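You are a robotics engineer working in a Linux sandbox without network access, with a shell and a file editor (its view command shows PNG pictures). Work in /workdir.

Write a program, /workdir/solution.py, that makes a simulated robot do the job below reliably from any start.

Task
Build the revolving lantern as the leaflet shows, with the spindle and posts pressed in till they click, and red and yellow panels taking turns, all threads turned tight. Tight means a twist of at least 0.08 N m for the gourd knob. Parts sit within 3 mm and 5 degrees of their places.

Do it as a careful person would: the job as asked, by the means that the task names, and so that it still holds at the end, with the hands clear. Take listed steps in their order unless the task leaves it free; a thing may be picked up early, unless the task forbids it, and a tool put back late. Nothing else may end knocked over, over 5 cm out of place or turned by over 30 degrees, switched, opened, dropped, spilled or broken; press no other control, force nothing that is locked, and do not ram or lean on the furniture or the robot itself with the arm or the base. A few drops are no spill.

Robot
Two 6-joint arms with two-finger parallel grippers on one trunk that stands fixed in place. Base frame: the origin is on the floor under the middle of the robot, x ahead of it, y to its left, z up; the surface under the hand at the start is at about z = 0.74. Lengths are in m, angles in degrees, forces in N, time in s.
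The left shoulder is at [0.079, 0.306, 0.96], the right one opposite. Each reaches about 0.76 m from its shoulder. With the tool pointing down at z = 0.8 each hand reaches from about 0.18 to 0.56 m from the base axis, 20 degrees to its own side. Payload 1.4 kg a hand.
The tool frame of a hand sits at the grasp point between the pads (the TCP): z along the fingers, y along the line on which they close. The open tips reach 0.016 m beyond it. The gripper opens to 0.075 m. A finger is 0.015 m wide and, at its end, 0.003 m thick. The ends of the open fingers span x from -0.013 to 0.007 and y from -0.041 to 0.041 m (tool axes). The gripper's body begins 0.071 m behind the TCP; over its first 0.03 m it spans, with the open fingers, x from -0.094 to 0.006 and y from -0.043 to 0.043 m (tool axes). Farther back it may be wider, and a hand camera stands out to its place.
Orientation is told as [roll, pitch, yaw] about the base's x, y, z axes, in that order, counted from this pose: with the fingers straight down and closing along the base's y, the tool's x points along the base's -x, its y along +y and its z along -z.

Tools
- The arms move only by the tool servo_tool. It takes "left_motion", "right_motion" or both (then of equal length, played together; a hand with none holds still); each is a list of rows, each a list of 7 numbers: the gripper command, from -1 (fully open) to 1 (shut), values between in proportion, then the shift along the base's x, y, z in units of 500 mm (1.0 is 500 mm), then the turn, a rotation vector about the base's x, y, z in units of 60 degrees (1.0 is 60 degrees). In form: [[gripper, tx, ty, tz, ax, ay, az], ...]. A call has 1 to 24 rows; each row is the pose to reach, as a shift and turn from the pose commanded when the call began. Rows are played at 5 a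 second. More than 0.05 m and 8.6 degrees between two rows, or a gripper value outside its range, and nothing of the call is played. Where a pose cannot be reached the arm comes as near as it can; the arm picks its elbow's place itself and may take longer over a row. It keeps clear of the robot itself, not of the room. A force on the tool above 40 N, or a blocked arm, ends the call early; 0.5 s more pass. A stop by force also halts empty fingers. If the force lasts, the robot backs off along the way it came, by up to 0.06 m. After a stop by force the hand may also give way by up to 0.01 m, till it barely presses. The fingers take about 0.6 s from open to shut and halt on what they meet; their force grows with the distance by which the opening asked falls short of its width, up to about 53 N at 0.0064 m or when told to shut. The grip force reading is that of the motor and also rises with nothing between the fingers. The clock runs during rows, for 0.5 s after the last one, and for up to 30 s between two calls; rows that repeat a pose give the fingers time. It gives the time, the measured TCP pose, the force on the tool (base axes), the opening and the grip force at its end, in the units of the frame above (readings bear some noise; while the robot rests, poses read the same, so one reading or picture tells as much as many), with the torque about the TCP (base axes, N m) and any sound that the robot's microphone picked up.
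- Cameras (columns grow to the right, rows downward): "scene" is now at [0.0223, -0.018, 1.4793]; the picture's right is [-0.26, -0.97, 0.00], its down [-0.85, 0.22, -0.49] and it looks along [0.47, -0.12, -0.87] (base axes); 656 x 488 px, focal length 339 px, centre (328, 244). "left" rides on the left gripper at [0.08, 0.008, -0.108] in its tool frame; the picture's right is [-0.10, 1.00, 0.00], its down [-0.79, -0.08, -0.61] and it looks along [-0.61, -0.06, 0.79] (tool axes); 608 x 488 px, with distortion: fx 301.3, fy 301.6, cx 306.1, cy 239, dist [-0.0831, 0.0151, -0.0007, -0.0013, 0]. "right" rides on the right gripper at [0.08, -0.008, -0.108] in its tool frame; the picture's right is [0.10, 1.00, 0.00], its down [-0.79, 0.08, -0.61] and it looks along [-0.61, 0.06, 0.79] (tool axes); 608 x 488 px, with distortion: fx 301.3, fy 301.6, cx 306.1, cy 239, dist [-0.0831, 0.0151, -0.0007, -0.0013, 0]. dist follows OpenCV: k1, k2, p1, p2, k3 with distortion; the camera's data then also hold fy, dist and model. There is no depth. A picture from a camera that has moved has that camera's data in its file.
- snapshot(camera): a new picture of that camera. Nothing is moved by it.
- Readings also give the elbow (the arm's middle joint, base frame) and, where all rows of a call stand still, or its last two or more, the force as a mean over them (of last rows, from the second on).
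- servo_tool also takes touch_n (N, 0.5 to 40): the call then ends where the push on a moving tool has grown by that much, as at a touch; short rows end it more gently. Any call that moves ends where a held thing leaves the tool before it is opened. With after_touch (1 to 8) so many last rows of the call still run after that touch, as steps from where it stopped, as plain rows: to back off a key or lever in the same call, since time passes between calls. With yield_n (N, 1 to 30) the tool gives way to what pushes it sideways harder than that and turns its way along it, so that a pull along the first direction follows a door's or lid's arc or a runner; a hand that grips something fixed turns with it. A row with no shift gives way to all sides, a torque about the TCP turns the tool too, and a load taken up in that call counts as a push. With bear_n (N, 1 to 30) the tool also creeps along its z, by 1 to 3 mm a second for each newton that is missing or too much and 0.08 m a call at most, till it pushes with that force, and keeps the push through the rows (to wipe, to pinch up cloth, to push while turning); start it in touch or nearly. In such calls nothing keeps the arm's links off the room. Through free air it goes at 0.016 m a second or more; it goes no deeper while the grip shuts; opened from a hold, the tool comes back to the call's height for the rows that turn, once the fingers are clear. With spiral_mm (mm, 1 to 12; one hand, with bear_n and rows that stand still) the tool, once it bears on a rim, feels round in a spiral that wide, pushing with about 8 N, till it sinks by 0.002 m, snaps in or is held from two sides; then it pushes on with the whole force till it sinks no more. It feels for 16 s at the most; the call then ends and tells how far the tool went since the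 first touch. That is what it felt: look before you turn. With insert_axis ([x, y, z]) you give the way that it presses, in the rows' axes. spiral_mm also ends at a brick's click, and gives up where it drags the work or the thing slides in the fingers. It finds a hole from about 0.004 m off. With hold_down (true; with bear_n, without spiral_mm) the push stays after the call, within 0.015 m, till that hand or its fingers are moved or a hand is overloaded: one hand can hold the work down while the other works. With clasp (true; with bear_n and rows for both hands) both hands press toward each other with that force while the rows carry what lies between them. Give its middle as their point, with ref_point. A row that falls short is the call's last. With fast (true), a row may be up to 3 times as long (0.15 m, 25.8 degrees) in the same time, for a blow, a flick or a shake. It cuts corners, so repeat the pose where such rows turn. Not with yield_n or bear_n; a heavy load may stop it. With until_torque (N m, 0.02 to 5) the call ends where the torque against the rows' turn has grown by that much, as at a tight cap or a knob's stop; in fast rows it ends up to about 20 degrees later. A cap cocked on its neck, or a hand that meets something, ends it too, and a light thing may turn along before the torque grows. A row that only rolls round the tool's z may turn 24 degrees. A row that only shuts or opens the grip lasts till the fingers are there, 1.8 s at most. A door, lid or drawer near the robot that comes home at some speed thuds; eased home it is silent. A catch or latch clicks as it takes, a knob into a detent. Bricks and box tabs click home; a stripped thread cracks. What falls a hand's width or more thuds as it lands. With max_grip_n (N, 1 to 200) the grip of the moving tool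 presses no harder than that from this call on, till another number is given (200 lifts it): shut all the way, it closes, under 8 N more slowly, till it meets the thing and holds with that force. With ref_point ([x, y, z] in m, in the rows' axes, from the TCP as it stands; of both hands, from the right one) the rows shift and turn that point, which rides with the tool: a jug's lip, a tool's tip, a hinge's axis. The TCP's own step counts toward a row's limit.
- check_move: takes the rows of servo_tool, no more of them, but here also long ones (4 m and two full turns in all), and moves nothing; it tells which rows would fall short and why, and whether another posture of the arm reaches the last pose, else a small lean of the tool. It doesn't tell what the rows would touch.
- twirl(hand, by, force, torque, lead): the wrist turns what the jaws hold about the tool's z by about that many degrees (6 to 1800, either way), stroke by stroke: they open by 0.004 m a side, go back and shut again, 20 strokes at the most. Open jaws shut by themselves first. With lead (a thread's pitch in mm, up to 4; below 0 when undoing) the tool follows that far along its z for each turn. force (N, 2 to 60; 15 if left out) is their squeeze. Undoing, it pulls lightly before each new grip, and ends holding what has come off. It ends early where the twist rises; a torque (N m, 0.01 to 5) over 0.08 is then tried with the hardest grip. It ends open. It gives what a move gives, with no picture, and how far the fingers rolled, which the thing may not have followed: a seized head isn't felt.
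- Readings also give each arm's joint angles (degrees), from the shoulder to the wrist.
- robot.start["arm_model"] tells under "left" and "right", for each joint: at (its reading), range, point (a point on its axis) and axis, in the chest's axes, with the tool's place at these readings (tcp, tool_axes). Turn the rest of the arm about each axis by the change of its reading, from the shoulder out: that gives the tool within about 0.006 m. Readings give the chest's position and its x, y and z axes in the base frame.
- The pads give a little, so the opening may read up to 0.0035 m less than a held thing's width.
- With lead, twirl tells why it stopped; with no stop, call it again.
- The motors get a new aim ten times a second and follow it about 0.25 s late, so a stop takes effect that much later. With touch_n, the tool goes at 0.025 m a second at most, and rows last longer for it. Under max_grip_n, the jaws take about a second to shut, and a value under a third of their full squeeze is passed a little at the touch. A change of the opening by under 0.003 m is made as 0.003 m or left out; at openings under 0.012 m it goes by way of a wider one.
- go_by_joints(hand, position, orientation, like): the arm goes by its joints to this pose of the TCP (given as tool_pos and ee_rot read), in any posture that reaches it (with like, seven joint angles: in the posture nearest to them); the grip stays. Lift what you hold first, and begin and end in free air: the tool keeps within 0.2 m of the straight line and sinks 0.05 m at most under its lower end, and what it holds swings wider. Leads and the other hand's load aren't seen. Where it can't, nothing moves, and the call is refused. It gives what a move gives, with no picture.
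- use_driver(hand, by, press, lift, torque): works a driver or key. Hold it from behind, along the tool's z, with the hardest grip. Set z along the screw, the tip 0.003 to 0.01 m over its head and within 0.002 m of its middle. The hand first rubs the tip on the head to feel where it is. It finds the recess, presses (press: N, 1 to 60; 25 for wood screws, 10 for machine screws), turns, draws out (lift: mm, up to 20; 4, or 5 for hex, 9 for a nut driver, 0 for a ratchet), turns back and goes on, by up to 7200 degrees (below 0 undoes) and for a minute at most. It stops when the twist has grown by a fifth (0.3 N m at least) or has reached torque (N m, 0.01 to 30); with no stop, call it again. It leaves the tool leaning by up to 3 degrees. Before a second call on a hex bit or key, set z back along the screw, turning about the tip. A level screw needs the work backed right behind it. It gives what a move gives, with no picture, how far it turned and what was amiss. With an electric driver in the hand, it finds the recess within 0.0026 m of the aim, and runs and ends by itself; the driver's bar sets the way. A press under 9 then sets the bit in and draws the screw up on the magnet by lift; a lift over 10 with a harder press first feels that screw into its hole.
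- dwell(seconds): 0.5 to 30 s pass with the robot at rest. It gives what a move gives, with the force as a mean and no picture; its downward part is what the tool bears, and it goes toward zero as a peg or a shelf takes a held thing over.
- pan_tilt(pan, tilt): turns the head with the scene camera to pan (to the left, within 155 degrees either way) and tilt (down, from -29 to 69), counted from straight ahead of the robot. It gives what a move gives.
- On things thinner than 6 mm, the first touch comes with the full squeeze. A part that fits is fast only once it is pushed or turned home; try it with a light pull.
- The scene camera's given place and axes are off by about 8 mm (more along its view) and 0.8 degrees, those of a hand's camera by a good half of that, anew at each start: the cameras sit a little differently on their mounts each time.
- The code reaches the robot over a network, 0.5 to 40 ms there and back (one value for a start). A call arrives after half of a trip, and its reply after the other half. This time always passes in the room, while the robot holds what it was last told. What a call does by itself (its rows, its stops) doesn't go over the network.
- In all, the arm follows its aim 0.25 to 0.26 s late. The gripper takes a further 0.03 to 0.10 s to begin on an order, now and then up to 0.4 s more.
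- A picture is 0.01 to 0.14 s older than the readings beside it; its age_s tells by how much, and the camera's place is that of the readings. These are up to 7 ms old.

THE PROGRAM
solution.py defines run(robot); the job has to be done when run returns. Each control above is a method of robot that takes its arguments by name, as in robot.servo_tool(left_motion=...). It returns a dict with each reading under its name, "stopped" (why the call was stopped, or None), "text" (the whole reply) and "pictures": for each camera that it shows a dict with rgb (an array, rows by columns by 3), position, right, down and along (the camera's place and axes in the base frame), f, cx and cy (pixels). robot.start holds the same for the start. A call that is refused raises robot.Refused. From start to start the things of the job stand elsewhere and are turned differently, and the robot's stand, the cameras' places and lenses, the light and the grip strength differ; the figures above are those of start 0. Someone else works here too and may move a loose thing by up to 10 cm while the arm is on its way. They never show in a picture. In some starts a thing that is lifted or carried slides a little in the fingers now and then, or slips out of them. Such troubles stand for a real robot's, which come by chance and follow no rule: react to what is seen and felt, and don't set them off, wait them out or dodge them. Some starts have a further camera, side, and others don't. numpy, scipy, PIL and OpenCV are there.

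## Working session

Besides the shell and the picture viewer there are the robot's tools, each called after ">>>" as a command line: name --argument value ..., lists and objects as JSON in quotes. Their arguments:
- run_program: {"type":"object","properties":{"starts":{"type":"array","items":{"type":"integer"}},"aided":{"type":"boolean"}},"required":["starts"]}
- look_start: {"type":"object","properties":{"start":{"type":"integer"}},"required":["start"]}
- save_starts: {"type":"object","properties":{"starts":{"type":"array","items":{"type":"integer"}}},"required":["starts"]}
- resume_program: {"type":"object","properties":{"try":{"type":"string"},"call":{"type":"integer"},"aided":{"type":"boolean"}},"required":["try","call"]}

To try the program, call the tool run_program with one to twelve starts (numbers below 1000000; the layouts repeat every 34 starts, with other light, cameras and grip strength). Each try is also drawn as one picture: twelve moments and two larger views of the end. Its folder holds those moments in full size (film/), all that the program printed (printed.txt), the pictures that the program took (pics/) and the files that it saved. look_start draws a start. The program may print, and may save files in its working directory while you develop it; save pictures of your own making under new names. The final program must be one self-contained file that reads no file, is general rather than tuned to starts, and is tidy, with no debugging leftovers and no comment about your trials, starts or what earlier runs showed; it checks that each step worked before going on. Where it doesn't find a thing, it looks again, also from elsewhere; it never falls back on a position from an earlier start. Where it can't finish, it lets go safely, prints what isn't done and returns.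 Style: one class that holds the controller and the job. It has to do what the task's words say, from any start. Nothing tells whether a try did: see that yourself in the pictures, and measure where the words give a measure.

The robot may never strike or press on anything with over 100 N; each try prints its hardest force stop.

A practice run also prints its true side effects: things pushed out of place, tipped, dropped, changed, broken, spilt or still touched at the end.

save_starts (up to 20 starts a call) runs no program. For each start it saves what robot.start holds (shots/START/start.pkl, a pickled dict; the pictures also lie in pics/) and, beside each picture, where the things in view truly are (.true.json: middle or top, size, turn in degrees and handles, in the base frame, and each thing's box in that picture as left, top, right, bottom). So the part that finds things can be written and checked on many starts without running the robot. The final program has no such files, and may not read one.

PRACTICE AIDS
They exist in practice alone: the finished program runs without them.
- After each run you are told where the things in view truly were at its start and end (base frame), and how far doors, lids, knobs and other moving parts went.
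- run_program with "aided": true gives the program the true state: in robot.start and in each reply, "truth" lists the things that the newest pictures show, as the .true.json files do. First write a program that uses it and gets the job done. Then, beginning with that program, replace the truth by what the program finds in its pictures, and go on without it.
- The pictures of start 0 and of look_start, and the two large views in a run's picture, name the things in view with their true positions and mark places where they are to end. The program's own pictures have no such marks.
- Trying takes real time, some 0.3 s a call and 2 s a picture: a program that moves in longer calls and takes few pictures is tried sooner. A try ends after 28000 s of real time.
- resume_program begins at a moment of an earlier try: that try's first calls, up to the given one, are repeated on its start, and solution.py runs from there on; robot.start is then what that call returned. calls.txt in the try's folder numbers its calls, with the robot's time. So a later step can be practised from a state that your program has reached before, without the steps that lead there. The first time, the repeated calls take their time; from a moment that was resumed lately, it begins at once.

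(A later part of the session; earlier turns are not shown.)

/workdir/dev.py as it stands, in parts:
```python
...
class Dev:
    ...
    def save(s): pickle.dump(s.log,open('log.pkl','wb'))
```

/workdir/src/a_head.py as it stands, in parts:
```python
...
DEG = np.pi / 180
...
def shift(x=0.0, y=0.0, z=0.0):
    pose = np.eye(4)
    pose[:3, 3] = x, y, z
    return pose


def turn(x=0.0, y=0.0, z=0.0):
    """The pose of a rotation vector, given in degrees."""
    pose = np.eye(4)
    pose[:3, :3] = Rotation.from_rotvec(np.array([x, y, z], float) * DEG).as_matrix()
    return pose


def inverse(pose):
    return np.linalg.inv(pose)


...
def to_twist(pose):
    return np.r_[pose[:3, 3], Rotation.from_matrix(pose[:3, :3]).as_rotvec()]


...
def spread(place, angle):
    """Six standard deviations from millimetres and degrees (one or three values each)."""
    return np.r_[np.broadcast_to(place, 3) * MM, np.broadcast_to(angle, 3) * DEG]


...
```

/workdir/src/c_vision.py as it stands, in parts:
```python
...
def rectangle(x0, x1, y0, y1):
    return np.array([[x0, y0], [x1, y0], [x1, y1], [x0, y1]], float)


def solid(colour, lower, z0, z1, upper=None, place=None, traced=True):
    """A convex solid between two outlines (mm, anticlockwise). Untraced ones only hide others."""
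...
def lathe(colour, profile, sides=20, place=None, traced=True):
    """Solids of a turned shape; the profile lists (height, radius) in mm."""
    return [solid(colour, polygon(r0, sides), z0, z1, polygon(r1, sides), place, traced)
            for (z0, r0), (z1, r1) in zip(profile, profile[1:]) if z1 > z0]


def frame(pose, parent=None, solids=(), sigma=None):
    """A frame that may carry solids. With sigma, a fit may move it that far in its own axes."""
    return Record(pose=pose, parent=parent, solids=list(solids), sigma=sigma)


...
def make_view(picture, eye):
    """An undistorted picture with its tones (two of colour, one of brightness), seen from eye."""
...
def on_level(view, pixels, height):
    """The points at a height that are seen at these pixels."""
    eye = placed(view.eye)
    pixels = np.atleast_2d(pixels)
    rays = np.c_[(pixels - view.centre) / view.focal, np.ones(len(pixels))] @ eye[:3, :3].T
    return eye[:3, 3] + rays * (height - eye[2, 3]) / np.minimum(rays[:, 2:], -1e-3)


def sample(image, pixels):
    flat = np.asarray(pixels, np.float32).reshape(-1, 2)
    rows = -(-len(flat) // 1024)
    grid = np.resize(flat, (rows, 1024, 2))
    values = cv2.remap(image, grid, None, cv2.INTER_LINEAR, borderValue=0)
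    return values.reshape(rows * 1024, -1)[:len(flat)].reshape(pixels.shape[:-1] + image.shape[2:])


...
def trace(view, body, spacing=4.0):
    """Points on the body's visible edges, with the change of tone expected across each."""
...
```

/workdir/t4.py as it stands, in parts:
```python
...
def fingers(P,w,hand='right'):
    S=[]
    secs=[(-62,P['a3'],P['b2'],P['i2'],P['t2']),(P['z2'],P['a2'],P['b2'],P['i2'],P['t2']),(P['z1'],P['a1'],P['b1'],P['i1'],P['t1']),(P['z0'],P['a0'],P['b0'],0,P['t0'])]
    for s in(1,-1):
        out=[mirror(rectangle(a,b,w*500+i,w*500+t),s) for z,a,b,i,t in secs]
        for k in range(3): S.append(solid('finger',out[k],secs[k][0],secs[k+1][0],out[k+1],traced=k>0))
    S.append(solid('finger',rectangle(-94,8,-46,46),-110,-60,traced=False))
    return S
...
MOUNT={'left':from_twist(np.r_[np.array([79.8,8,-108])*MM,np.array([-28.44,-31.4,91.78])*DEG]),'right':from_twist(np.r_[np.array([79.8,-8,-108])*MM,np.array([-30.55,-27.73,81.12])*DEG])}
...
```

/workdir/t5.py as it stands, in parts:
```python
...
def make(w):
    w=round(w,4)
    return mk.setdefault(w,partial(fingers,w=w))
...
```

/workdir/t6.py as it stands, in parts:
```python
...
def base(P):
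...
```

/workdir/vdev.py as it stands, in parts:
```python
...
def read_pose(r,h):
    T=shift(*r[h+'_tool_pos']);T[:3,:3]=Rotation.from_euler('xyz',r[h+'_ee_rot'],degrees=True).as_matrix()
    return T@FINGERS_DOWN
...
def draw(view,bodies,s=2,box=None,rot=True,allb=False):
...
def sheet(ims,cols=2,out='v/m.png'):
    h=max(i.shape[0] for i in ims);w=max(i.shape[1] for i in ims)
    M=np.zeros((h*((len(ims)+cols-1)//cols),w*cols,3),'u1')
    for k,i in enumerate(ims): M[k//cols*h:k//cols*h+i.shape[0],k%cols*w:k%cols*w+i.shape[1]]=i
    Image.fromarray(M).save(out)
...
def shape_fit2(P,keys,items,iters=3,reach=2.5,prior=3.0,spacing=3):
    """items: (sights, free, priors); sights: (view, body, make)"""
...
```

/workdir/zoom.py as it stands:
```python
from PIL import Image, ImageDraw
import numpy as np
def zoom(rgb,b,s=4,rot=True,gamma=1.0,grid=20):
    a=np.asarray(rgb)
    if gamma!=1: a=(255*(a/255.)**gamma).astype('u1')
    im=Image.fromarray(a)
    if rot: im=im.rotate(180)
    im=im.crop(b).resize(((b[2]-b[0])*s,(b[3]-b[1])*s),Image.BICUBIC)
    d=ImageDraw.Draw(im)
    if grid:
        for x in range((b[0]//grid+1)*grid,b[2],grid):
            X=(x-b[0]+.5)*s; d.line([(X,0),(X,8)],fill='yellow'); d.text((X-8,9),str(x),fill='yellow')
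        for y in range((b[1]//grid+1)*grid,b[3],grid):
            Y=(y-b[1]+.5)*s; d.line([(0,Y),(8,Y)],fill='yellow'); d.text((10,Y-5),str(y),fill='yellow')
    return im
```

```bash
cd /workdir; cat > t9.py <<'E'
from t6 import *
import t6
PB=dict(R=115,z0=1,h=17.7,rs=13.77,hs=31.7,Rs=90,wi=5.55,wo=5.75,hr=30.6,rb=10.9,hb=33)
def post(P):
    S=lathe('wood',[(P['pf'],P['pc']),(P['pt'],P['pc'])],6)+lathe('wood',[(0,5),(2,6.6),(P['pf'],6.6)],6)
    for k in range(3):
        S.append(solid('wood',rectangle(-P['pr'],P['pr'],-P['pw'],P['pw']),P['pf'],P['pt']-3,place=turn(z=60*k)))
        S.append(solid('wood',rectangle(-P['pr'],P['pr'],-P['pw'],P['pw']),P['pt']-3,P['pt'],rectangle(-P['pr'],P['pr'],-.2,.2),place=turn(z=60*k)))
    S+=lathe('wood',[(P['pt'],P['pp']),(P['pz'],P['pp']),(P['pe'],P['pq'])],10)
    return S
def spindle(P):
    return lathe('wood',[(0,4.5),(2,P['sr']),(P['sh']-3,P['sr']),(P['sh'],P['sr']-3)],12)+lathe('steel',[(P['sh'],P['sn']),(122,P['sn']),(P['se'],.6)],8)
def prack(P): return [solid('rack',rectangle(-P['rx'],P['rx'],-P['ry'],P['ry']),0,P['rh'])]
def panel(P,c):
    T=turn(x=90)
    return [solid('wood',rectangle(-P['w'],P['w'],0,P['H']),-P['t'],P['t'],place=T),solid(c,rectangle(-P['w']+P['b'],P['w']-P['b'],P['b'],P['H']-P['b']),-P['t']-.05,P['t']+.05,place=T)]
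def nrack(P): return [solid('rack',rectangle(-P['nx'],P['nx'],-P['ny'],P['ny']),0,P['nh'])]
def ring(P):
    S=lathe('steel',[(0,P['gR']),(P['gh'],P['gR'])],32)
    for k in range(3): S+=lathe('red',[(P['gh'],P['gr']),(P['gt'],P['gr'])],10,turn(z=120*k+P['ga'])@shift(P['gc']*MM))
    return S
def rotor(P): return lathe('drum',[(0,P['oR']),(P['oh'],P['oR'])],48)+lathe('wood',[(P['oh'],P['or']),(P['ot']-1,P['or']),(P['ot'],P['or']-1)],14)
def crown(P):
    S=lathe('maroon',[(P['c0'],P['cr']),(P['ch']-1.5,P['cr']),(P['ch'],P['cr']-1.5)],20)+lathe('steel',[(P['ch'],P['cs']),(P['ct'],P['cs'])],8)
    for k in range(6):
        T=turn(z=60*k);a=90*np.cos(30*DEG)
        S+=lathe('gold',[(0,P['ce']),(P['cf'],P['ce'])],16,T@shift(.09))
        S.append(solid('maroon',rectangle(a-P['cw'],a+P['cw'],-36,36),P['cb0'],P['cb'],place=T@turn(z=30)))
        S.append(solid('maroon',rectangle(10,82,-P['cv'],P['cv']),P['ck0'],P['ck'],place=T))
    return S
P=dict(pf=14,pc=6,pt=142,pr=10.2,pw=1.3,pp=3.6,pz=148,pe=156,pq=1.2,sr=6,sh=90,sn=2,se=125,rx=17,ry=140,rh=20,
 w=39,H=124,t=1.5,b=6,nx=28,ny=125,nh=28,gR=28,gh=12,gr=4,gt=29,gc=20,ga=0,oR=52,oh=48,ot=77,c0=0,cr=14,ch=34,cs=3,ct=44,ce=11,cf=10,cw=5,cb0=0,cb=9,cv=4,ck0=0,ck=8)
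P['or']=8
PF=pickle.load(open('finger2.pkl','rb'))
red=partial(panel,c='red');yel=partial(panel,c='yellow');bs=lambda P:base(PB)
def load(run,P,idx,truth=None):
    L=pickle.load(open(f'runs/{run}/log.pkl','rb'));out={}
    mounts={}
    for i in idx:
        l=L[i];h=l['cam'];T=read_pose(l['r'],h)
        if h not in mounts:
            eye=frame(MOUNT[h].copy(),None,sigma=spread([2.5,2.5,4.5],.45));v=make_view(l['pic'],eye);b=frame(np.eye(4),solids=fingers(PF,.0752));v.bodies=[b]
            fit([(v,[b])],[eye],search=40,reaches=(8,6,4,3,2));mounts[h]=eye.pose
        tool=frame(T,solids=fingers(PF,l['r'][h+'_gripper_width']),sigma=spread(8,3));eye=frame(mounts[h],tool)
        v=make_view(l['pic'],eye);O={}
        def add(n,pose,make,sig=None): O[n]=(frame(pose,solids=make(P),sigma=sig),make)
        flat=spread([.3,.3,.01],[.01,.01,.3])
        add('base',shift(.36,-.05,TABLE)@turn(z=-90),bs);add('prack',shift(.465,.23,TABLE),prack);add('spindle',shift(.465,.11,.744),spindle,spread([.3,.3,.01],[1,1,.1]))
        for k in range(6): add(f'post{k}',shift(.465,.15+.04*k,.746),post,spread([.3,.3,.01],[.5,.5,3]))
        add('nrack',shift(.46,-.325,TABLE),nrack)
        for k,c in enumerate('rryyry'): add(f'panel{k}',shift(.46,-.22-.042*k,.748),red if c=='r' else yel,spread([.5,1,.01],[2,.05,1]))
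        add('ring',shift(.35,-.508,TABLE)@turn(z=12),ring,flat);add('rotor',shift(.349,-.254,TABLE),rotor,flat);add('crown',shift(.275,.251,TABLE)@turn(z=-101),crown,flat)
        v.bodies=[tool]+[b for b,_ in O.values()]
        out[i]=(v,tool,O,T)
    return out
if __name__=='__main__':
    V=load('004_start5',P,[0,1,2,4,5,6,7,8,9,10,11,12,13,14,18,19,20,21,22,23,24,25,26,27]);items=[]
    for i,(v,tool,O,T) in V.items():
        vis=[(b,m) for b,m in O.values() if (sample(v.valid,trace(v,b).pixels.reshape(-1,2)) if len(trace(v,b).pixels) else np.zeros(1)).sum()>25]
        fit([(v,[b for b,_ in vis])],[tool],search=40,reaches=(8,6,4))
        print(i,tw(inverse(T)@tool.pose),' '.join('%s %.1f'%(n,b.seen) for n,(b,_) in O.items() if hasattr(b,'seen') and n[-1] not in '12345'))
        fr=[b for b,_ in vis if b.sigma is not None]
        items.append(([(v,b,m) for b,m in vis],[tool]+fr,[T]+[b.pose.copy() for b in fr]))
    keys=[k for k in P if k not in('w','H','t','gR','oR','pe','se','pc','c0','cb0','ck0')]
    for r in(6,4): P=shape_fit2(P,keys,items,3,r,spacing=4)
    pickle.dump(P,open('parts.pkl','wb'))
    sheet([draw(V[i][0],[b for b,_ in V[i][2].values()],2,(100,0,560,330)) for i in (6,11,21,26)],2)
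E
time python3 t9.py
```

```text
0 [ 3.56  5.16  0.55  0.5  -3.34  0.87] base 0.9 prack 0.8 spindle 0.7 post0 0.6 nrack 0.4 rotor 0.6
1 [ 1.75  3.8   3.05 -0.42 -2.76  0.71] base 0.9 prack 0.8 spindle 0.6 post0 0.8 nrack 0.3 panel0 0.3 rotor 0.7
2 [-1.49  5.08  5.08 -0.33 -3.91  0.28] base 0.8 prack 0.7 spindle 0.6 post0 0.8 nrack 0.3 panel0 0.2 rotor 0.3
4 [ 1.87  4.58  0.56 -0.69 -2.84  1.  ] base 0.8 prack 0.8 post0 0.8 nrack 0.3 panel0 0.3 rotor 0.3
5 [ 4.06  3.4  -5.13  1.24 -3.53  0.65] base 0.8 nrack 0.4 panel0 0.1 rotor 0.4
6 [ 0.87  1.51  1.85  1.4  -3.3   0.68] base 0.8 nrack 0.0 panel0 0.1 rotor 0.4
7 [ 3.61  2.22 -6.68  1.21 -3.18  0.39] base 0.9 nrack 0.4 panel0 0.1 ring 0.2 rotor 0.5
8 [ 0.71 -3.19 -3.49  0.1  -1.88  0.48] base 0.8 nrack 0.0 panel0 0.0
9 [ 0.61 -3.38 -0.36  0.38 -2.05  0.47] base 0.9 nrack 0.1 panel0 0.1 rotor 0.3
10 [  2.46 -10.01   0.31  -1.05  -1.96   0.44] nrack 0.5 panel0 0.3 rotor 0.6
11 [ 1.63 -3.02 -1.69  0.06 -0.84  0.63] nrack 0.4 ring 0.4
12 [ 1.3  -4.35  3.77 -0.71 -2.08  0.18] nrack 0.3 ring 0.5
13 [ 0.7  -4.44 -1.3   0.46 -1.66 -0.03] nrack 0.7 panel0 0.1 ring 0.3 rotor 0.4
14 [  6.59 -11.25  -5.56  -1.29  -3.79   0.34] base 0.0 nrack 0.4 panel0 0.2 rotor 0.5
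18 [ 1.8   1.44 -1.26 -0.06  2.88  0.85] base 0.9 prack 1.0 post0 0.8 crown 0.8
19 [ 0.41  1.7  -1.35 -0.47  2.93  0.86] base 0.8 prack 0.9 crown 0.7
20 [-2.85  0.63 -7.54  0.06  3.54  0.92] base 0.8 crown 0.7
21 [-0.03  2.48 -0.78 -0.53  2.87  0.88] base 0.7 prack 0.0 crown 0.6
22 [ 0.73  0.63 -0.81  0.06  2.77  0.93] base 0.9 prack 0.9 spindle 0.6 post0 0.7 crown 0.6
23 [ 1.11  3.97 -0.29 -0.41  2.8   0.75] base 0.9 prack 0.8 spindle 0.6 post0 0.5 crown 0.2
24 [ 1.14  2.9  -0.11 -0.36  2.74  0.9 ] base 0.8 prack 0.9 spindle 0.6 post0 0.5
25 [ 2.58  7.48  3.79 -1.27  3.3   1.43] base 0.1 prack 0.9 spindle 0.5 post0 0.7 nrack 0.0 panel0 0.4 crown 0.4
26 [ 4.99  8.45 10.26 -2.    2.4   2.29] base 0.4 prack 0.9 spindle 0.6 post0 0.7 crown 0.1
27 [ 5.32  1.94  7.59 -0.5   3.32  1.38] base 0.5 prack 1.0 spindle 0.7 post0 0.7 crown 0.6
rms 0.748 n 27767 pf=12.42(0.11) pt=141.23(0.12) pr=9.59(0.02) pw=1.43(0.06) pp=3.88(0.06) pz=148.37(0.27) pq=1.15(0.11) sr=5.89(0.06) sh=93.02(0.26) sn=2.12(0.09) rx=18.20(0.05) ry=139.86(0.12) rh=19.11(0.08) b=7.82(0.03) nx=29.87(0.05) ny=124.83(0.10) nh=27.04(0.10) gh=13.96(0.25) gr=4.31(0.16) gt=31.01(0.52) gc=19.04(0.17) ga=2.49(1.04) oh=49.17(0.11) ot=78.64(0.32) cr=14.29(0.08) ch=34.19(0.28) cs=2.95(0.15) ct=41.56(0.60) ce=11.60(0.03) cf=9.13(0.09) cw=5.85(0.02) cb=8.85(0.07) cv=3.82(0.02) ck=7.96(0.10) or=8.08(0.06)
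rms 0.533 n 26802 pf=12.37(0.12) pt=141.21(0.13) pr=9.66(0.03) pw=1.40(0.06) pp=3.78(0.07) pz=149.04(0.27) pq=0.98(0.13) sr=5.90(0.06) sh=92.99(0.27) sn=2.16(0.09) rx=18.21(0.05) ry=139.83(0.12) rh=19.11(0.08) b=7.82(0.03) nx=29.90(0.05) ny=124.79(0.10) nh=26.97(0.10) gh=13.94(0.26) gr=4.30(0.17) gt=31.27(0.50) gc=19.01(0.18) ga=3.69(1.17) oh=49.34(0.12) ot=77.40(0.37) cr=14.88(0.08) ch=32.71(0.29) cs=2.88(0.15) ct=41.47(0.63) ce=11.56(0.03) cf=9.17(0.09) cw=5.86(0.02) cb=8.82(0.07) cv=3.81(0.02) ck=7.97(0.11) or=8.36(0.07)
real	0m57.755s
user	1m24.776s
sys	0m1.313s
```

View /workdir/v/m.png

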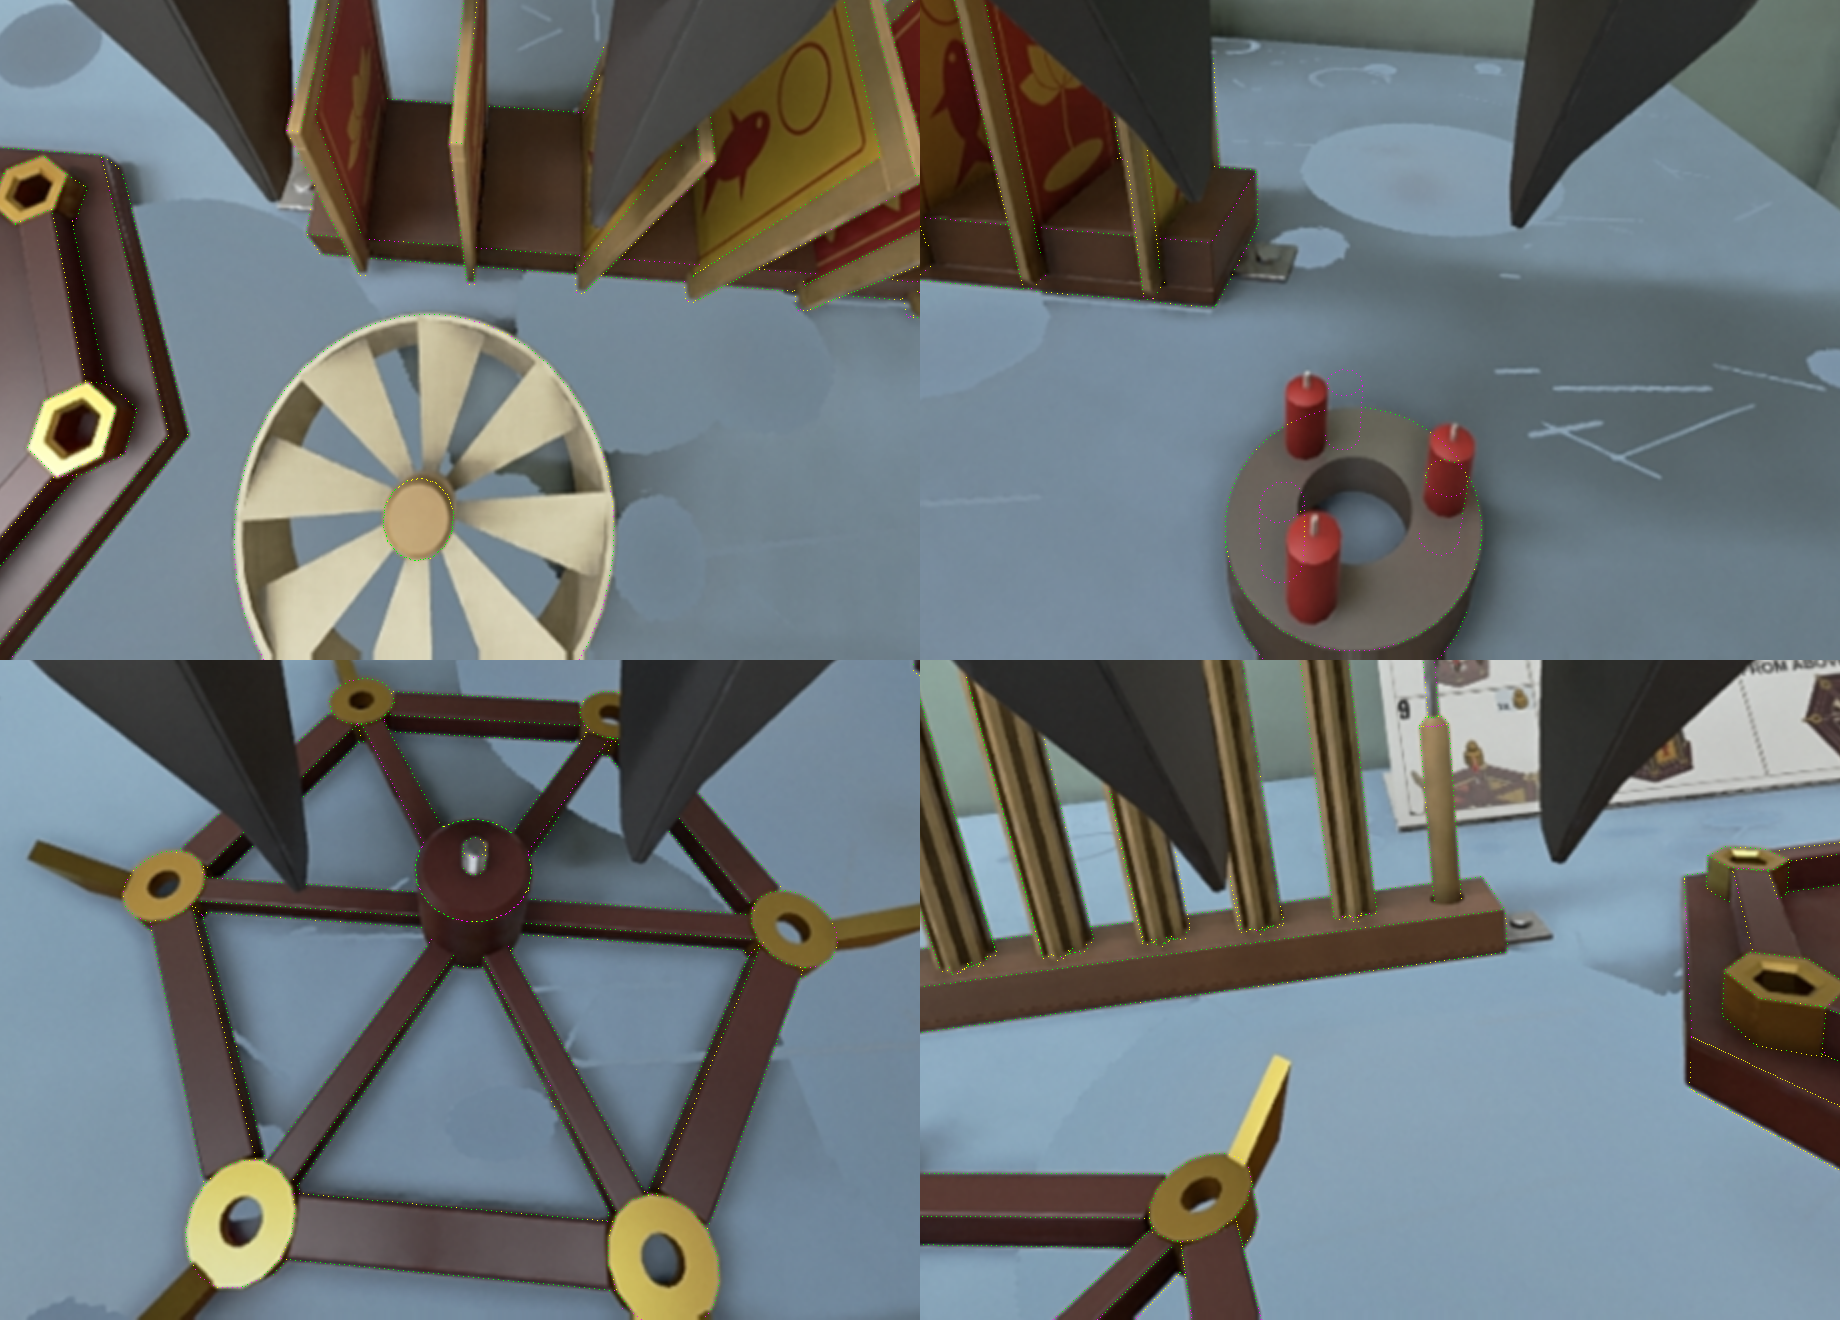

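```bash
cd /workdir; python3 - <<'E'
import re
s=open('src/a_head.py').read()
s=s.replace("Rotation.from_rotvec(np.array([x, y, z], float) * DEG).as_matrix()","cv2.Rodrigues(np.array([x, y, z], float) * DEG)[0]")
s=s.replace("np.r_[pose[:3, 3], Rotation.from_matrix(pose[:3, :3]).as_rotvec()]","np.r_[pose[:3, 3], Rotation.from_matrix(pose[:3, :3]).as_rotvec()]")
open('src/a_head.py','w').write(s)
E
cat > t10.py <<'E'
from t9 import *
import t9
P=pickle.load(open('parts.pkl','rb'))
V=load('004_start5',P,[10,11,12,13,14])
v,tool,O,T=V[13]
fit([(v,[O[k][0] for k in('nrack','ring','rotor')]+[O[f'panel{k}'][0] for k in range(6)])],[tool],search=20)
from zoom import zoom
im=zoom(v.rgb.astype('u1'),(170,380,340,515),6,grid=10);im.save('v/m.png')
H,W=v.rgb.shape[:2]
for q in((183,445),(305,420),(240,437)): print(on_level(v,np.array([W-1-q[0],H-1-q[1]]),.754))
E
python3 t10.py
```

```text
[[ 0.258 -0.416  0.754]]
[[ 0.274 -0.458  0.754]]
[[ 0.263 -0.434  0.754]]
```

View /workdir/v/m.png

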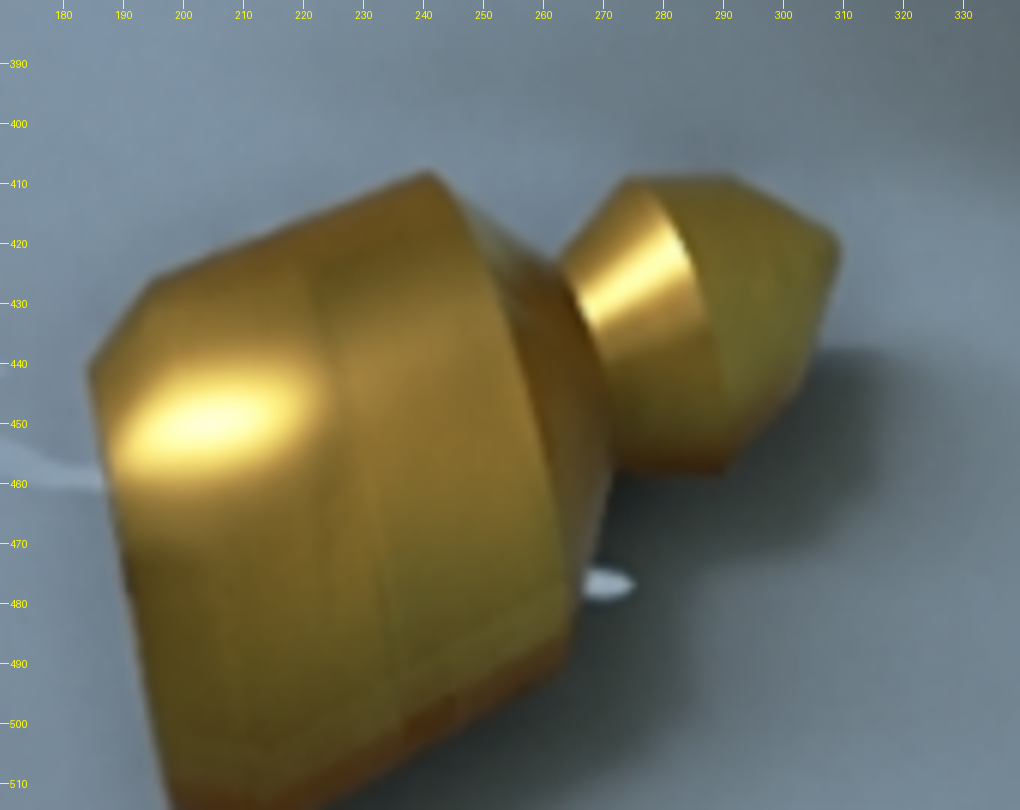

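```bash
cd /workdir; ls; ls src runs; cat src/a_head.py; cat src/c_vision.py
```

```text
__pycache__
cal.pkl
dev.py
finger.pkl
finger2.pkl
k1.py
kin.py
lm.py
mont.py
mounts.pkl
parts.pkl
pics
runs
shots
solution.py
src
start0
t1.py
t10.py
t2.py
t3.py
t4.py
t5.py
t6.py
t7.py
t8.py
t9.py
v
vdev.py
zoom.py
runs:
003_start0
004_start5
005_start1
005_start8

src:
a_head.py
c_vision.py
"""Builds the revolving lantern: spindle, candle ring, rotor, posts, panels, crown and knob.

The arms' readings are only roughly true, so every grasp and every fit is steered by the
cameras: solid models of the parts and of the fingers are fitted to the edges in the pictures.
"""
from types import SimpleNamespace as Record

import cv2
import numpy as np
from scipy.spatial.transform import Rotation

TABLE = 0.74
MM = 1e-3
DEG = np.pi / 180
UP = np.array([0.0, 0.0, 1.0])
SIDE = {"left": 1, "right": -1}


# ---------------------------------------------------------------- poses

def shift(x=0.0, y=0.0, z=0.0):
    pose = np.eye(4)
    pose[:3, 3] = x, y, z
    return pose


def turn(x=0.0, y=0.0, z=0.0):
    """The pose of a rotation vector, given in degrees."""
    pose = np.eye(4)
    pose[:3, :3] = cv2.Rodrigues(np.array([x, y, z], float) * DEG)[0]
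    return pose


def inverse(pose):
    return np.linalg.inv(pose)


def carry(pose, points):
    return np.asarray(points) @ pose[:3, :3].T + pose[:3, 3]


def from_twist(twist):
    return shift(*twist[:3]) @ turn(*(np.asarray(twist[3:]) / DEG))


def to_twist(pose):
    return np.r_[pose[:3, 3], Rotation.from_matrix(pose[:3, :3]).as_rotvec()]


def heading(pose):
    """Where the pose's x axis points, in degrees about the vertical."""
    return np.arctan2(pose[1, 0], pose[0, 0]) / DEG


def lean(pose):
    """The angle between the pose's z axis and the vertical, in degrees."""
    return np.arccos(np.clip(pose[2, 2], -1, 1)) / DEG


def wrap(angle, period=360):
    return (angle + period / 2) % period - period / 2


def spread(place, angle):
    """Six standard deviations from millimetres and degrees (one or three values each)."""
    return np.r_[np.broadcast_to(place, 3) * MM, np.broadcast_to(angle, 3) * DEG]


FINGERS_DOWN = turn(y=180)


def tool_pose(point, yaw=0.0, pitch=0.0):
    """A hand at a point; a negative pitch points its fingers ahead along the yaw."""
    return shift(*point) @ turn(z=yaw) @ turn(y=pitch) @ FINGERS_DOWN


# ---------------------------------------------------------------- solids and frames

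COLOURS = {name: np.array(tone) for name, tone in {
    "table": (-0.13, -0.10, 5.0), "maroon": (0.33, 0.05, 4.35), "gold": (0.20, 0.68, 4.8),
    "wood": (0.16, 0.36, 4.8), "rack": (0.24, 0.26, 4.4), "red": (0.80, 0.15, 4.4),
    "yellow": (0.18, 0.65, 4.7), "steel": (0.05, 0.06, 4.8), "paper": (0.05, 0.18, 5.1),
    "drum": (0.04, 0.16, 4.6), "finger": (0.03, 0.03, 4.0), "hole": (0.28, 0.40, 3.7),
}.items()}
TONE_WEIGHT = np.array([1.0, 1.0, 0.3])


def polygon(radius, sides=20, start=0.0):
    angles = start * DEG + np.arange(sides) * 2 * np.pi / sides
    return radius * np.c_[np.cos(angles), np.sin(angles)]


def rectangle(x0, x1, y0, y1):
    return np.array([[x0, y0], [x1, y0], [x1, y1], [x0, y1]], float)


def solid(colour, lower, z0, z1, upper=None, place=None, traced=True):
    """A convex solid between two outlines (mm, anticlockwise). Untraced ones only hide others."""
    upper = lower if upper is None else upper
    n = len(lower)
    corners = np.r_[np.c_[lower, np.full(n, z0)], np.c_[upper, np.full(n, z1)]] * MM
    corners = corners if place is None else carry(place, corners)
    i, j = np.arange(n), (np.arange(n) + 1) % n
    normals = np.cross(corners[j + n] - corners[i], corners[i + n] - corners[j])
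    axis = np.cross(corners[1] - corners[0], corners[2] - corners[1])
    normals = np.r_[normals, [-axis, axis]]
    normals /= np.linalg.norm(normals, axis=1, keepdims=True)
    return Record(
        colour=colour, corners=corners, normals=normals, traced=traced,
        offsets=(normals @ corners.T).max(1),
        edges=np.r_[np.c_[i, j], np.c_[i + n, j + n], np.c_[j, j + n]],
        faces=np.r_[np.c_[i, i * 0 + n], np.c_[i, i * 0 + n + 1], np.c_[i, j]])


def lathe(colour, profile, sides=20, place=None, traced=True):
    """Solids of a turned shape; the profile lists (height, radius) in mm."""
    return [solid(colour, polygon(r0, sides), z0, z1, polygon(r1, sides), place, traced)
            for (z0, r0), (z1, r1) in zip(profile, profile[1:]) if z1 > z0]


def frame(pose, parent=None, solids=(), sigma=None):
    """A frame that may carry solids. With sigma, a fit may move it that far in its own axes."""
    return Record(pose=pose, parent=parent, solids=list(solids), sigma=sigma)


def lineage(item):
    return [] if item is None else [item] + lineage(item.parent)


def placed(item):
    return np.eye(4) if item is None else placed(item.parent) @ item.pose


# ---------------------------------------------------------------- pictures

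def camera_pose(picture):
    pose = shift(*picture["position"])
    axes = np.c_[picture["right"], picture["down"], picture["along"]]
    pose[:3, :3] = Rotation.from_matrix(axes).as_matrix()
    return pose


def make_view(picture, eye):
    """An undistorted picture with its tones (two of colour, one of brightness), seen from eye."""
    rgb = np.asarray(picture["rgb"], np.float32)
    focal, centre = picture["f"], np.array([picture["cx"], picture["cy"]])
    if picture.get("dist") is not None:
        lens = np.array([[focal, 0, centre[0]], [0, picture.get("fy", focal), centre[1]], [0, 0, 1]])
        flat = np.array([[focal, 0, centre[0] + 24], [0, focal, centre[1] + 16], [0, 0, 1]])
        size = (rgb.shape[1] + 48, rgb.shape[0] + 32)
        maps = cv2.initUndistortRectifyMap(lens, np.asarray(picture["dist"], float), None, flat,
                                           size, cv2.CV_32FC1)
        valid = ((maps[0] > 1) & (maps[0] < rgb.shape[1] - 2)
                 & (maps[1] > 1) & (maps[1] < rgb.shape[0] - 2))
        rgb = cv2.remap(rgb, *maps, cv2.INTER_CUBIC, borderMode=cv2.BORDER_REPLICATE).clip(0, 255)
        centre = centre + (24, 16)
    else:
        valid = np.ones(rgb.shape[:2], bool)
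    rgb = cv2.GaussianBlur(rgb, (0, 0), 0.6)
    log = np.log(rgb + 10)
    tones = np.dstack([log[..., 0] - log[..., 1], log[..., 1] - log[..., 2], log.mean(2)])
    return Record(rgb=rgb, tones=tones, valid=valid.astype(np.float32), focal=focal,
                  centre=centre - 0.5, eye=eye, bodies=[])


def project(view, points):
    """Pixels of points that are given in the camera's axes."""
    return view.centre + view.focal * points[..., :2] / np.maximum(points[..., 2:], 1e-3)


def pixels_of(view, points):
    return project(view, carry(inverse(placed(view.eye)), points))


def on_level(view, pixels, height):
    """The points at a height that are seen at these pixels."""
    eye = placed(view.eye)
    pixels = np.atleast_2d(pixels)
    rays = np.c_[(pixels - view.centre) / view.focal, np.ones(len(pixels))] @ eye[:3, :3].T
    return eye[:3, 3] + rays * (height - eye[2, 3]) / np.minimum(rays[:, 2:], -1e-3)


def sample(image, pixels):
    flat = np.asarray(pixels, np.float32).reshape(-1, 2)
    rows = -(-len(flat) // 1024)
    grid = np.resize(flat, (rows, 1024, 2))
    values = cv2.remap(image, grid, None, cv2.INTER_LINEAR, borderValue=0)
    return values.reshape(rows * 1024, -1)[:len(flat)].reshape(pixels.shape[:-1] + image.shape[2:])


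def cast(view, pixels, bodies):
    """Depth and expected tones at these pixels; the table is seen wherever no body is."""
    rays = np.c_[(pixels - view.centre) / view.focal, np.ones(len(pixels))]
    depth = np.full(len(pixels), 9.0)
    tones = np.tile(COLOURS["table"], (len(pixels), 1))
    to_eye = inverse(placed(view.eye))
    for body in bodies:
        pose = placed(body)
        relative = to_eye @ pose
        origin, local = inverse(relative)[:3, 3], rays @ relative[:3, :3]
        for part in body.solids:
            outline = project(view, carry(relative, part.corners))
            near = np.flatnonzero(((pixels >= outline.min(0)) & (pixels <= outline.max(0))).all(1))
            if not len(near):
                continue
            slope = local[near] @ part.normals.T
            crossing = (part.offsets - part.normals @ origin) / np.where(slope == 0, 1e-12, slope)
            entries = np.where(slope < 0, crossing, -9)
            entry, face = entries.max(1), entries.argmax(1)
            hit = (entry < np.where(slope >= 0, crossing, 9).min(1)) & (entry > 0.01)
            hit &= entry < depth[near]
            depth[near[hit]] = entry[hit]
            tones[near[hit]] = COLOURS[part.colour]
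            tones[near[hit], 2] += 0.45 * (part.normals[face[hit]] @ pose[2, :3] - 1) * (
                part.colour != "finger")
    return depth, tones


def trace(view, body, spacing=4.0):
    """Points on the body's visible edges, with the change of tone expected across each."""
    relative = inverse(placed(view.eye)) @ placed(body)
    origin = inverse(relative)[:3, 3]
    lines = []
    for part in body.solids:
        if part.traced:
            facing = (part.normals @ origin > part.offsets)[part.faces]
            sharp = (part.normals[part.faces].prod(1).sum(1) < 0.7) & facing.all(1)
            lines.append(part.corners[part.edges[sharp | (facing[:, 0] != facing[:, 1])]])
    lines = np.concatenate(lines)
    seen = carry(relative, lines)
    keep = (seen[..., 2] > 0.03).all(1)
    lines, ends = lines[keep], project(view, seen[keep])
    lengths = np.linalg.norm(ends[:, 1] - ends[:, 0], axis=1).clip(1e-6, 900)
    bounds = np.r_[0, np.cumsum(lengths)]
    marks = np.arange(spacing / 2, bounds[-1], spacing)
    line = np.searchsorted(bounds, marks) - 1
    along = ((marks - bounds[line]) / lengths[line])[:, None]
    points = lines[line, 0] * (1 - along) + lines[line, 1] * along
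    normals = (ends[line, 1] - ends[line, 0]) @ np.array([[0, 1], [-1, 0]])
    normals /= np.linalg.norm(normals, axis=1, keepdims=True)
    seen = carry(relative, points)
    pixels = project(view, seen)
    depth, tones = cast(view, np.r_[pixels - 1.2 * normals, pixels + 1.2 * normals], view.bodies)
    depth, tones = depth.reshape(2, -1), tones.reshape(2, -1, 3)
    change = (tones[1] - tones[0]) * TONE_WEIGHT
    slack = 1.5 * MM + 4 * seen[:, 2] / view.focal
    keep = (depth.min(0) > seen[:, 2] - slack) & (np.linalg.norm(change, axis=1) > 0.09)
    keep &= depth.min(0) < seen[:, 2] + 2 * slack
    return Record(body=body, points=points[keep], pixels=pixels[keep], normals=normals[keep],
                  change=change[keep])


def evidence(view, edges, pixels):
    """How well (0 to 1) the picture shows each edge point's change of tone at its pixels."""
    step = 1.5 * edges.normals[:, None]
    change = (sample(view.tones, pixels + step) - sample(view.tones, pixels - step)) * TONE_WEIGHT
    size = np.linalg.norm(edges.change, axis=1)[:, None]
    along = (change * edges.change[:, None]).sum(2) / size
    agreement = along / (np.linalg.norm(change, axis=2) + 0.02)
    inside = sample(view.valid, pixels + step) * sample(view.valid, pixels - step) > 0.99
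    return np.clip(along / (0.6 * size), 0, 1) * np.clip(1.25 * agreement, 0, 1) * inside


def match(view, edges, reach):
    """For each edge point, the offset along its normal to the edge in the picture, and a weight."""
    offsets = np.arange(-reach - 2, reach + 2.01, 0.5)
    pixels = edges.pixels[:, None] + offsets[:, None] * edges.normals[:, None]
    profile = sample(view.rgb, pixels)
    slope = np.linalg.norm(profile[:, 2:] - profile[:, :-2], axis=2)
    before, middle, after = slope[:, :-2], slope[:, 1:-1], slope[:, 2:]
    offsets, support = offsets[2:-2], evidence(view, edges, pixels[:, 2:-2])
    score = support * (middle >= before) * (middle > after) * np.sqrt(middle / (middle + 15))
    best = (score * np.exp(-0.5 * (offsets / reach) ** 2)).argmax(1)
    pick = np.arange(len(best)), best
    curve = np.minimum(before[pick] - 2 * middle[pick] + after[pick], -1e-6)
    fine = np.clip(0.25 * (before[pick] - after[pick]) / curve, -0.25, 0.25)
    return offsets[best] + fine, np.where(score[pick] > 0.15, support[pick], 0)


def best_shift(view, bodies, reach):
    """The shift in pixels at which these bodies' edges agree best with the picture."""
    traces = [trace(view, body, 3.0) for body in bodies]
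    edges = Record(**{key: np.concatenate([getattr(t, key) for t in traces])
                      for key in ("pixels", "normals", "change")})
    if len(edges.pixels) < 8:
        return np.zeros(2), 0.0
    few = np.linspace(0, len(edges.pixels) - 1, min(len(edges.pixels), 250)).astype(int)
    edges = Record(**{key: value[few] for key, value in vars(edges).items()})
    steps = np.arange(-reach, reach + 0.1, 1.5)
    shifts = np.stack(np.meshgrid(steps, steps), -1).reshape(-1, 2)
    scores = np.concatenate([evidence(view, edges, edges.pixels[:, None] + chunk).mean(0)
                             for chunk in np.array_split(shifts, 1 + len(shifts) // 1000)])
    best = (scores * (1 - 0.15 * (shifts ** 2).sum(1) / reach ** 2)).argmax()
    return shifts[best], scores[best]


def edge_rows(view, edges, free):
    """The edge points' present pixels, and how they move along their normals with each frame."""
    eye = placed(view.eye)
    points = carry(placed(edges.body), edges.points)
    seen = carry(inverse(eye), points)
    depth = np.maximum(seen[:, 2:], 1e-3)
    pull = np.c_[edges.normals, -(edges.normals * seen[:, :2]).sum(1, keepdims=True) / depth]
    pull = (pull * view.focal / depth) @ eye[:3, :3].T
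    rows = np.zeros((len(points), 6 * len(free)))
    for k, item in enumerate(free):
        sign = (any(item is f for f in lineage(edges.body))
                - any(item is f for f in lineage(view.eye)))
        if sign:
            pose = placed(item)
            rows[:, 6 * k:6 * k + 3] = sign * pull @ pose[:3, :3]
            rows[:, 6 * k + 3:6 * k + 6] = sign * np.cross(points - pose[:3, 3], pull) @ pose[:3, :3]
    return project(view, seen), rows


def adjust(found, free, priors, scale):
    """Moves the free frames so that the edge points meet their matches, ignoring strays."""
    stiffness = np.concatenate([item.sigma for item in free]) ** -2.0
    for _ in range(4):
        normal = np.diag(stiffness)
        drift = np.concatenate([to_twist(inverse(p) @ f.pose) for p, f in zip(priors, free)])
        pull = -stiffness * drift
        for view, edges, goal, weight in found:
            pixels, rows = edge_rows(view, edges, free)
            miss = ((goal - pixels) * edges.normals).sum(1)
            weight = weight / (1 + (miss / scale) ** 2) ** 2 / max(scale, 1.2) ** 2
            normal += rows.T @ (rows * weight[:, None])
            pull += rows.T @ (weight * miss)
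        step = np.linalg.solve(normal, pull)
        for k, item in enumerate(free):
            item.pose = item.pose @ from_twist(step[6 * k:6 * k + 6])
    return normal


def fit(sights, free, search=0, reaches=(6, 4, 2.5, 2)):
    """Fits the free frames to sights, pairs of a view and the bodies to be matched in it.

    With search, the bodies are first looked for that many pixels around. Each body's `seen`
    becomes the share of its edge points that were found, and `count` their number.
    """
    priors = [item.pose.copy() for item in free]
    if search:
        found = []
        for view, bodies in sights:
            offset, _ = best_shift(view, bodies, search)
            for edges in (trace(view, body) for body in bodies):
                found.append((view, edges, edges.pixels + offset, np.ones(len(edges.pixels))))
        adjust(found, free, priors, 4.0 * search)
        adjust(found, free, priors, 8.0)
    for reach in reaches:
        found = []
        for view, bodies in sights:
            for edges in (trace(view, body) for body in bodies):
                if len(edges.pixels):
                    offset, weight = match(view, edges, reach)
                    found.append((view, edges, edges.pixels + offset[:, None] * edges.normals, weight))
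        adjust(found, free, priors, reach / 2)
    for _, bodies in sights:
        for body in bodies:
            body.count, body.total = 0, 0
    for view, edges, goal, weight in found:
        pixels, _ = edge_rows(view, edges, [])
        miss = ((goal - pixels) * edges.normals).sum(1)
        edges.body.count += int(((abs(miss) < 1.2) & (weight > 0.3)).sum())
        edges.body.total += int((sample(view.valid, pixels) > 0.99).sum())
    for _, bodies in sights:
        for body in bodies:
            body.seen = body.count / max(body.total, 1)
    return found
```

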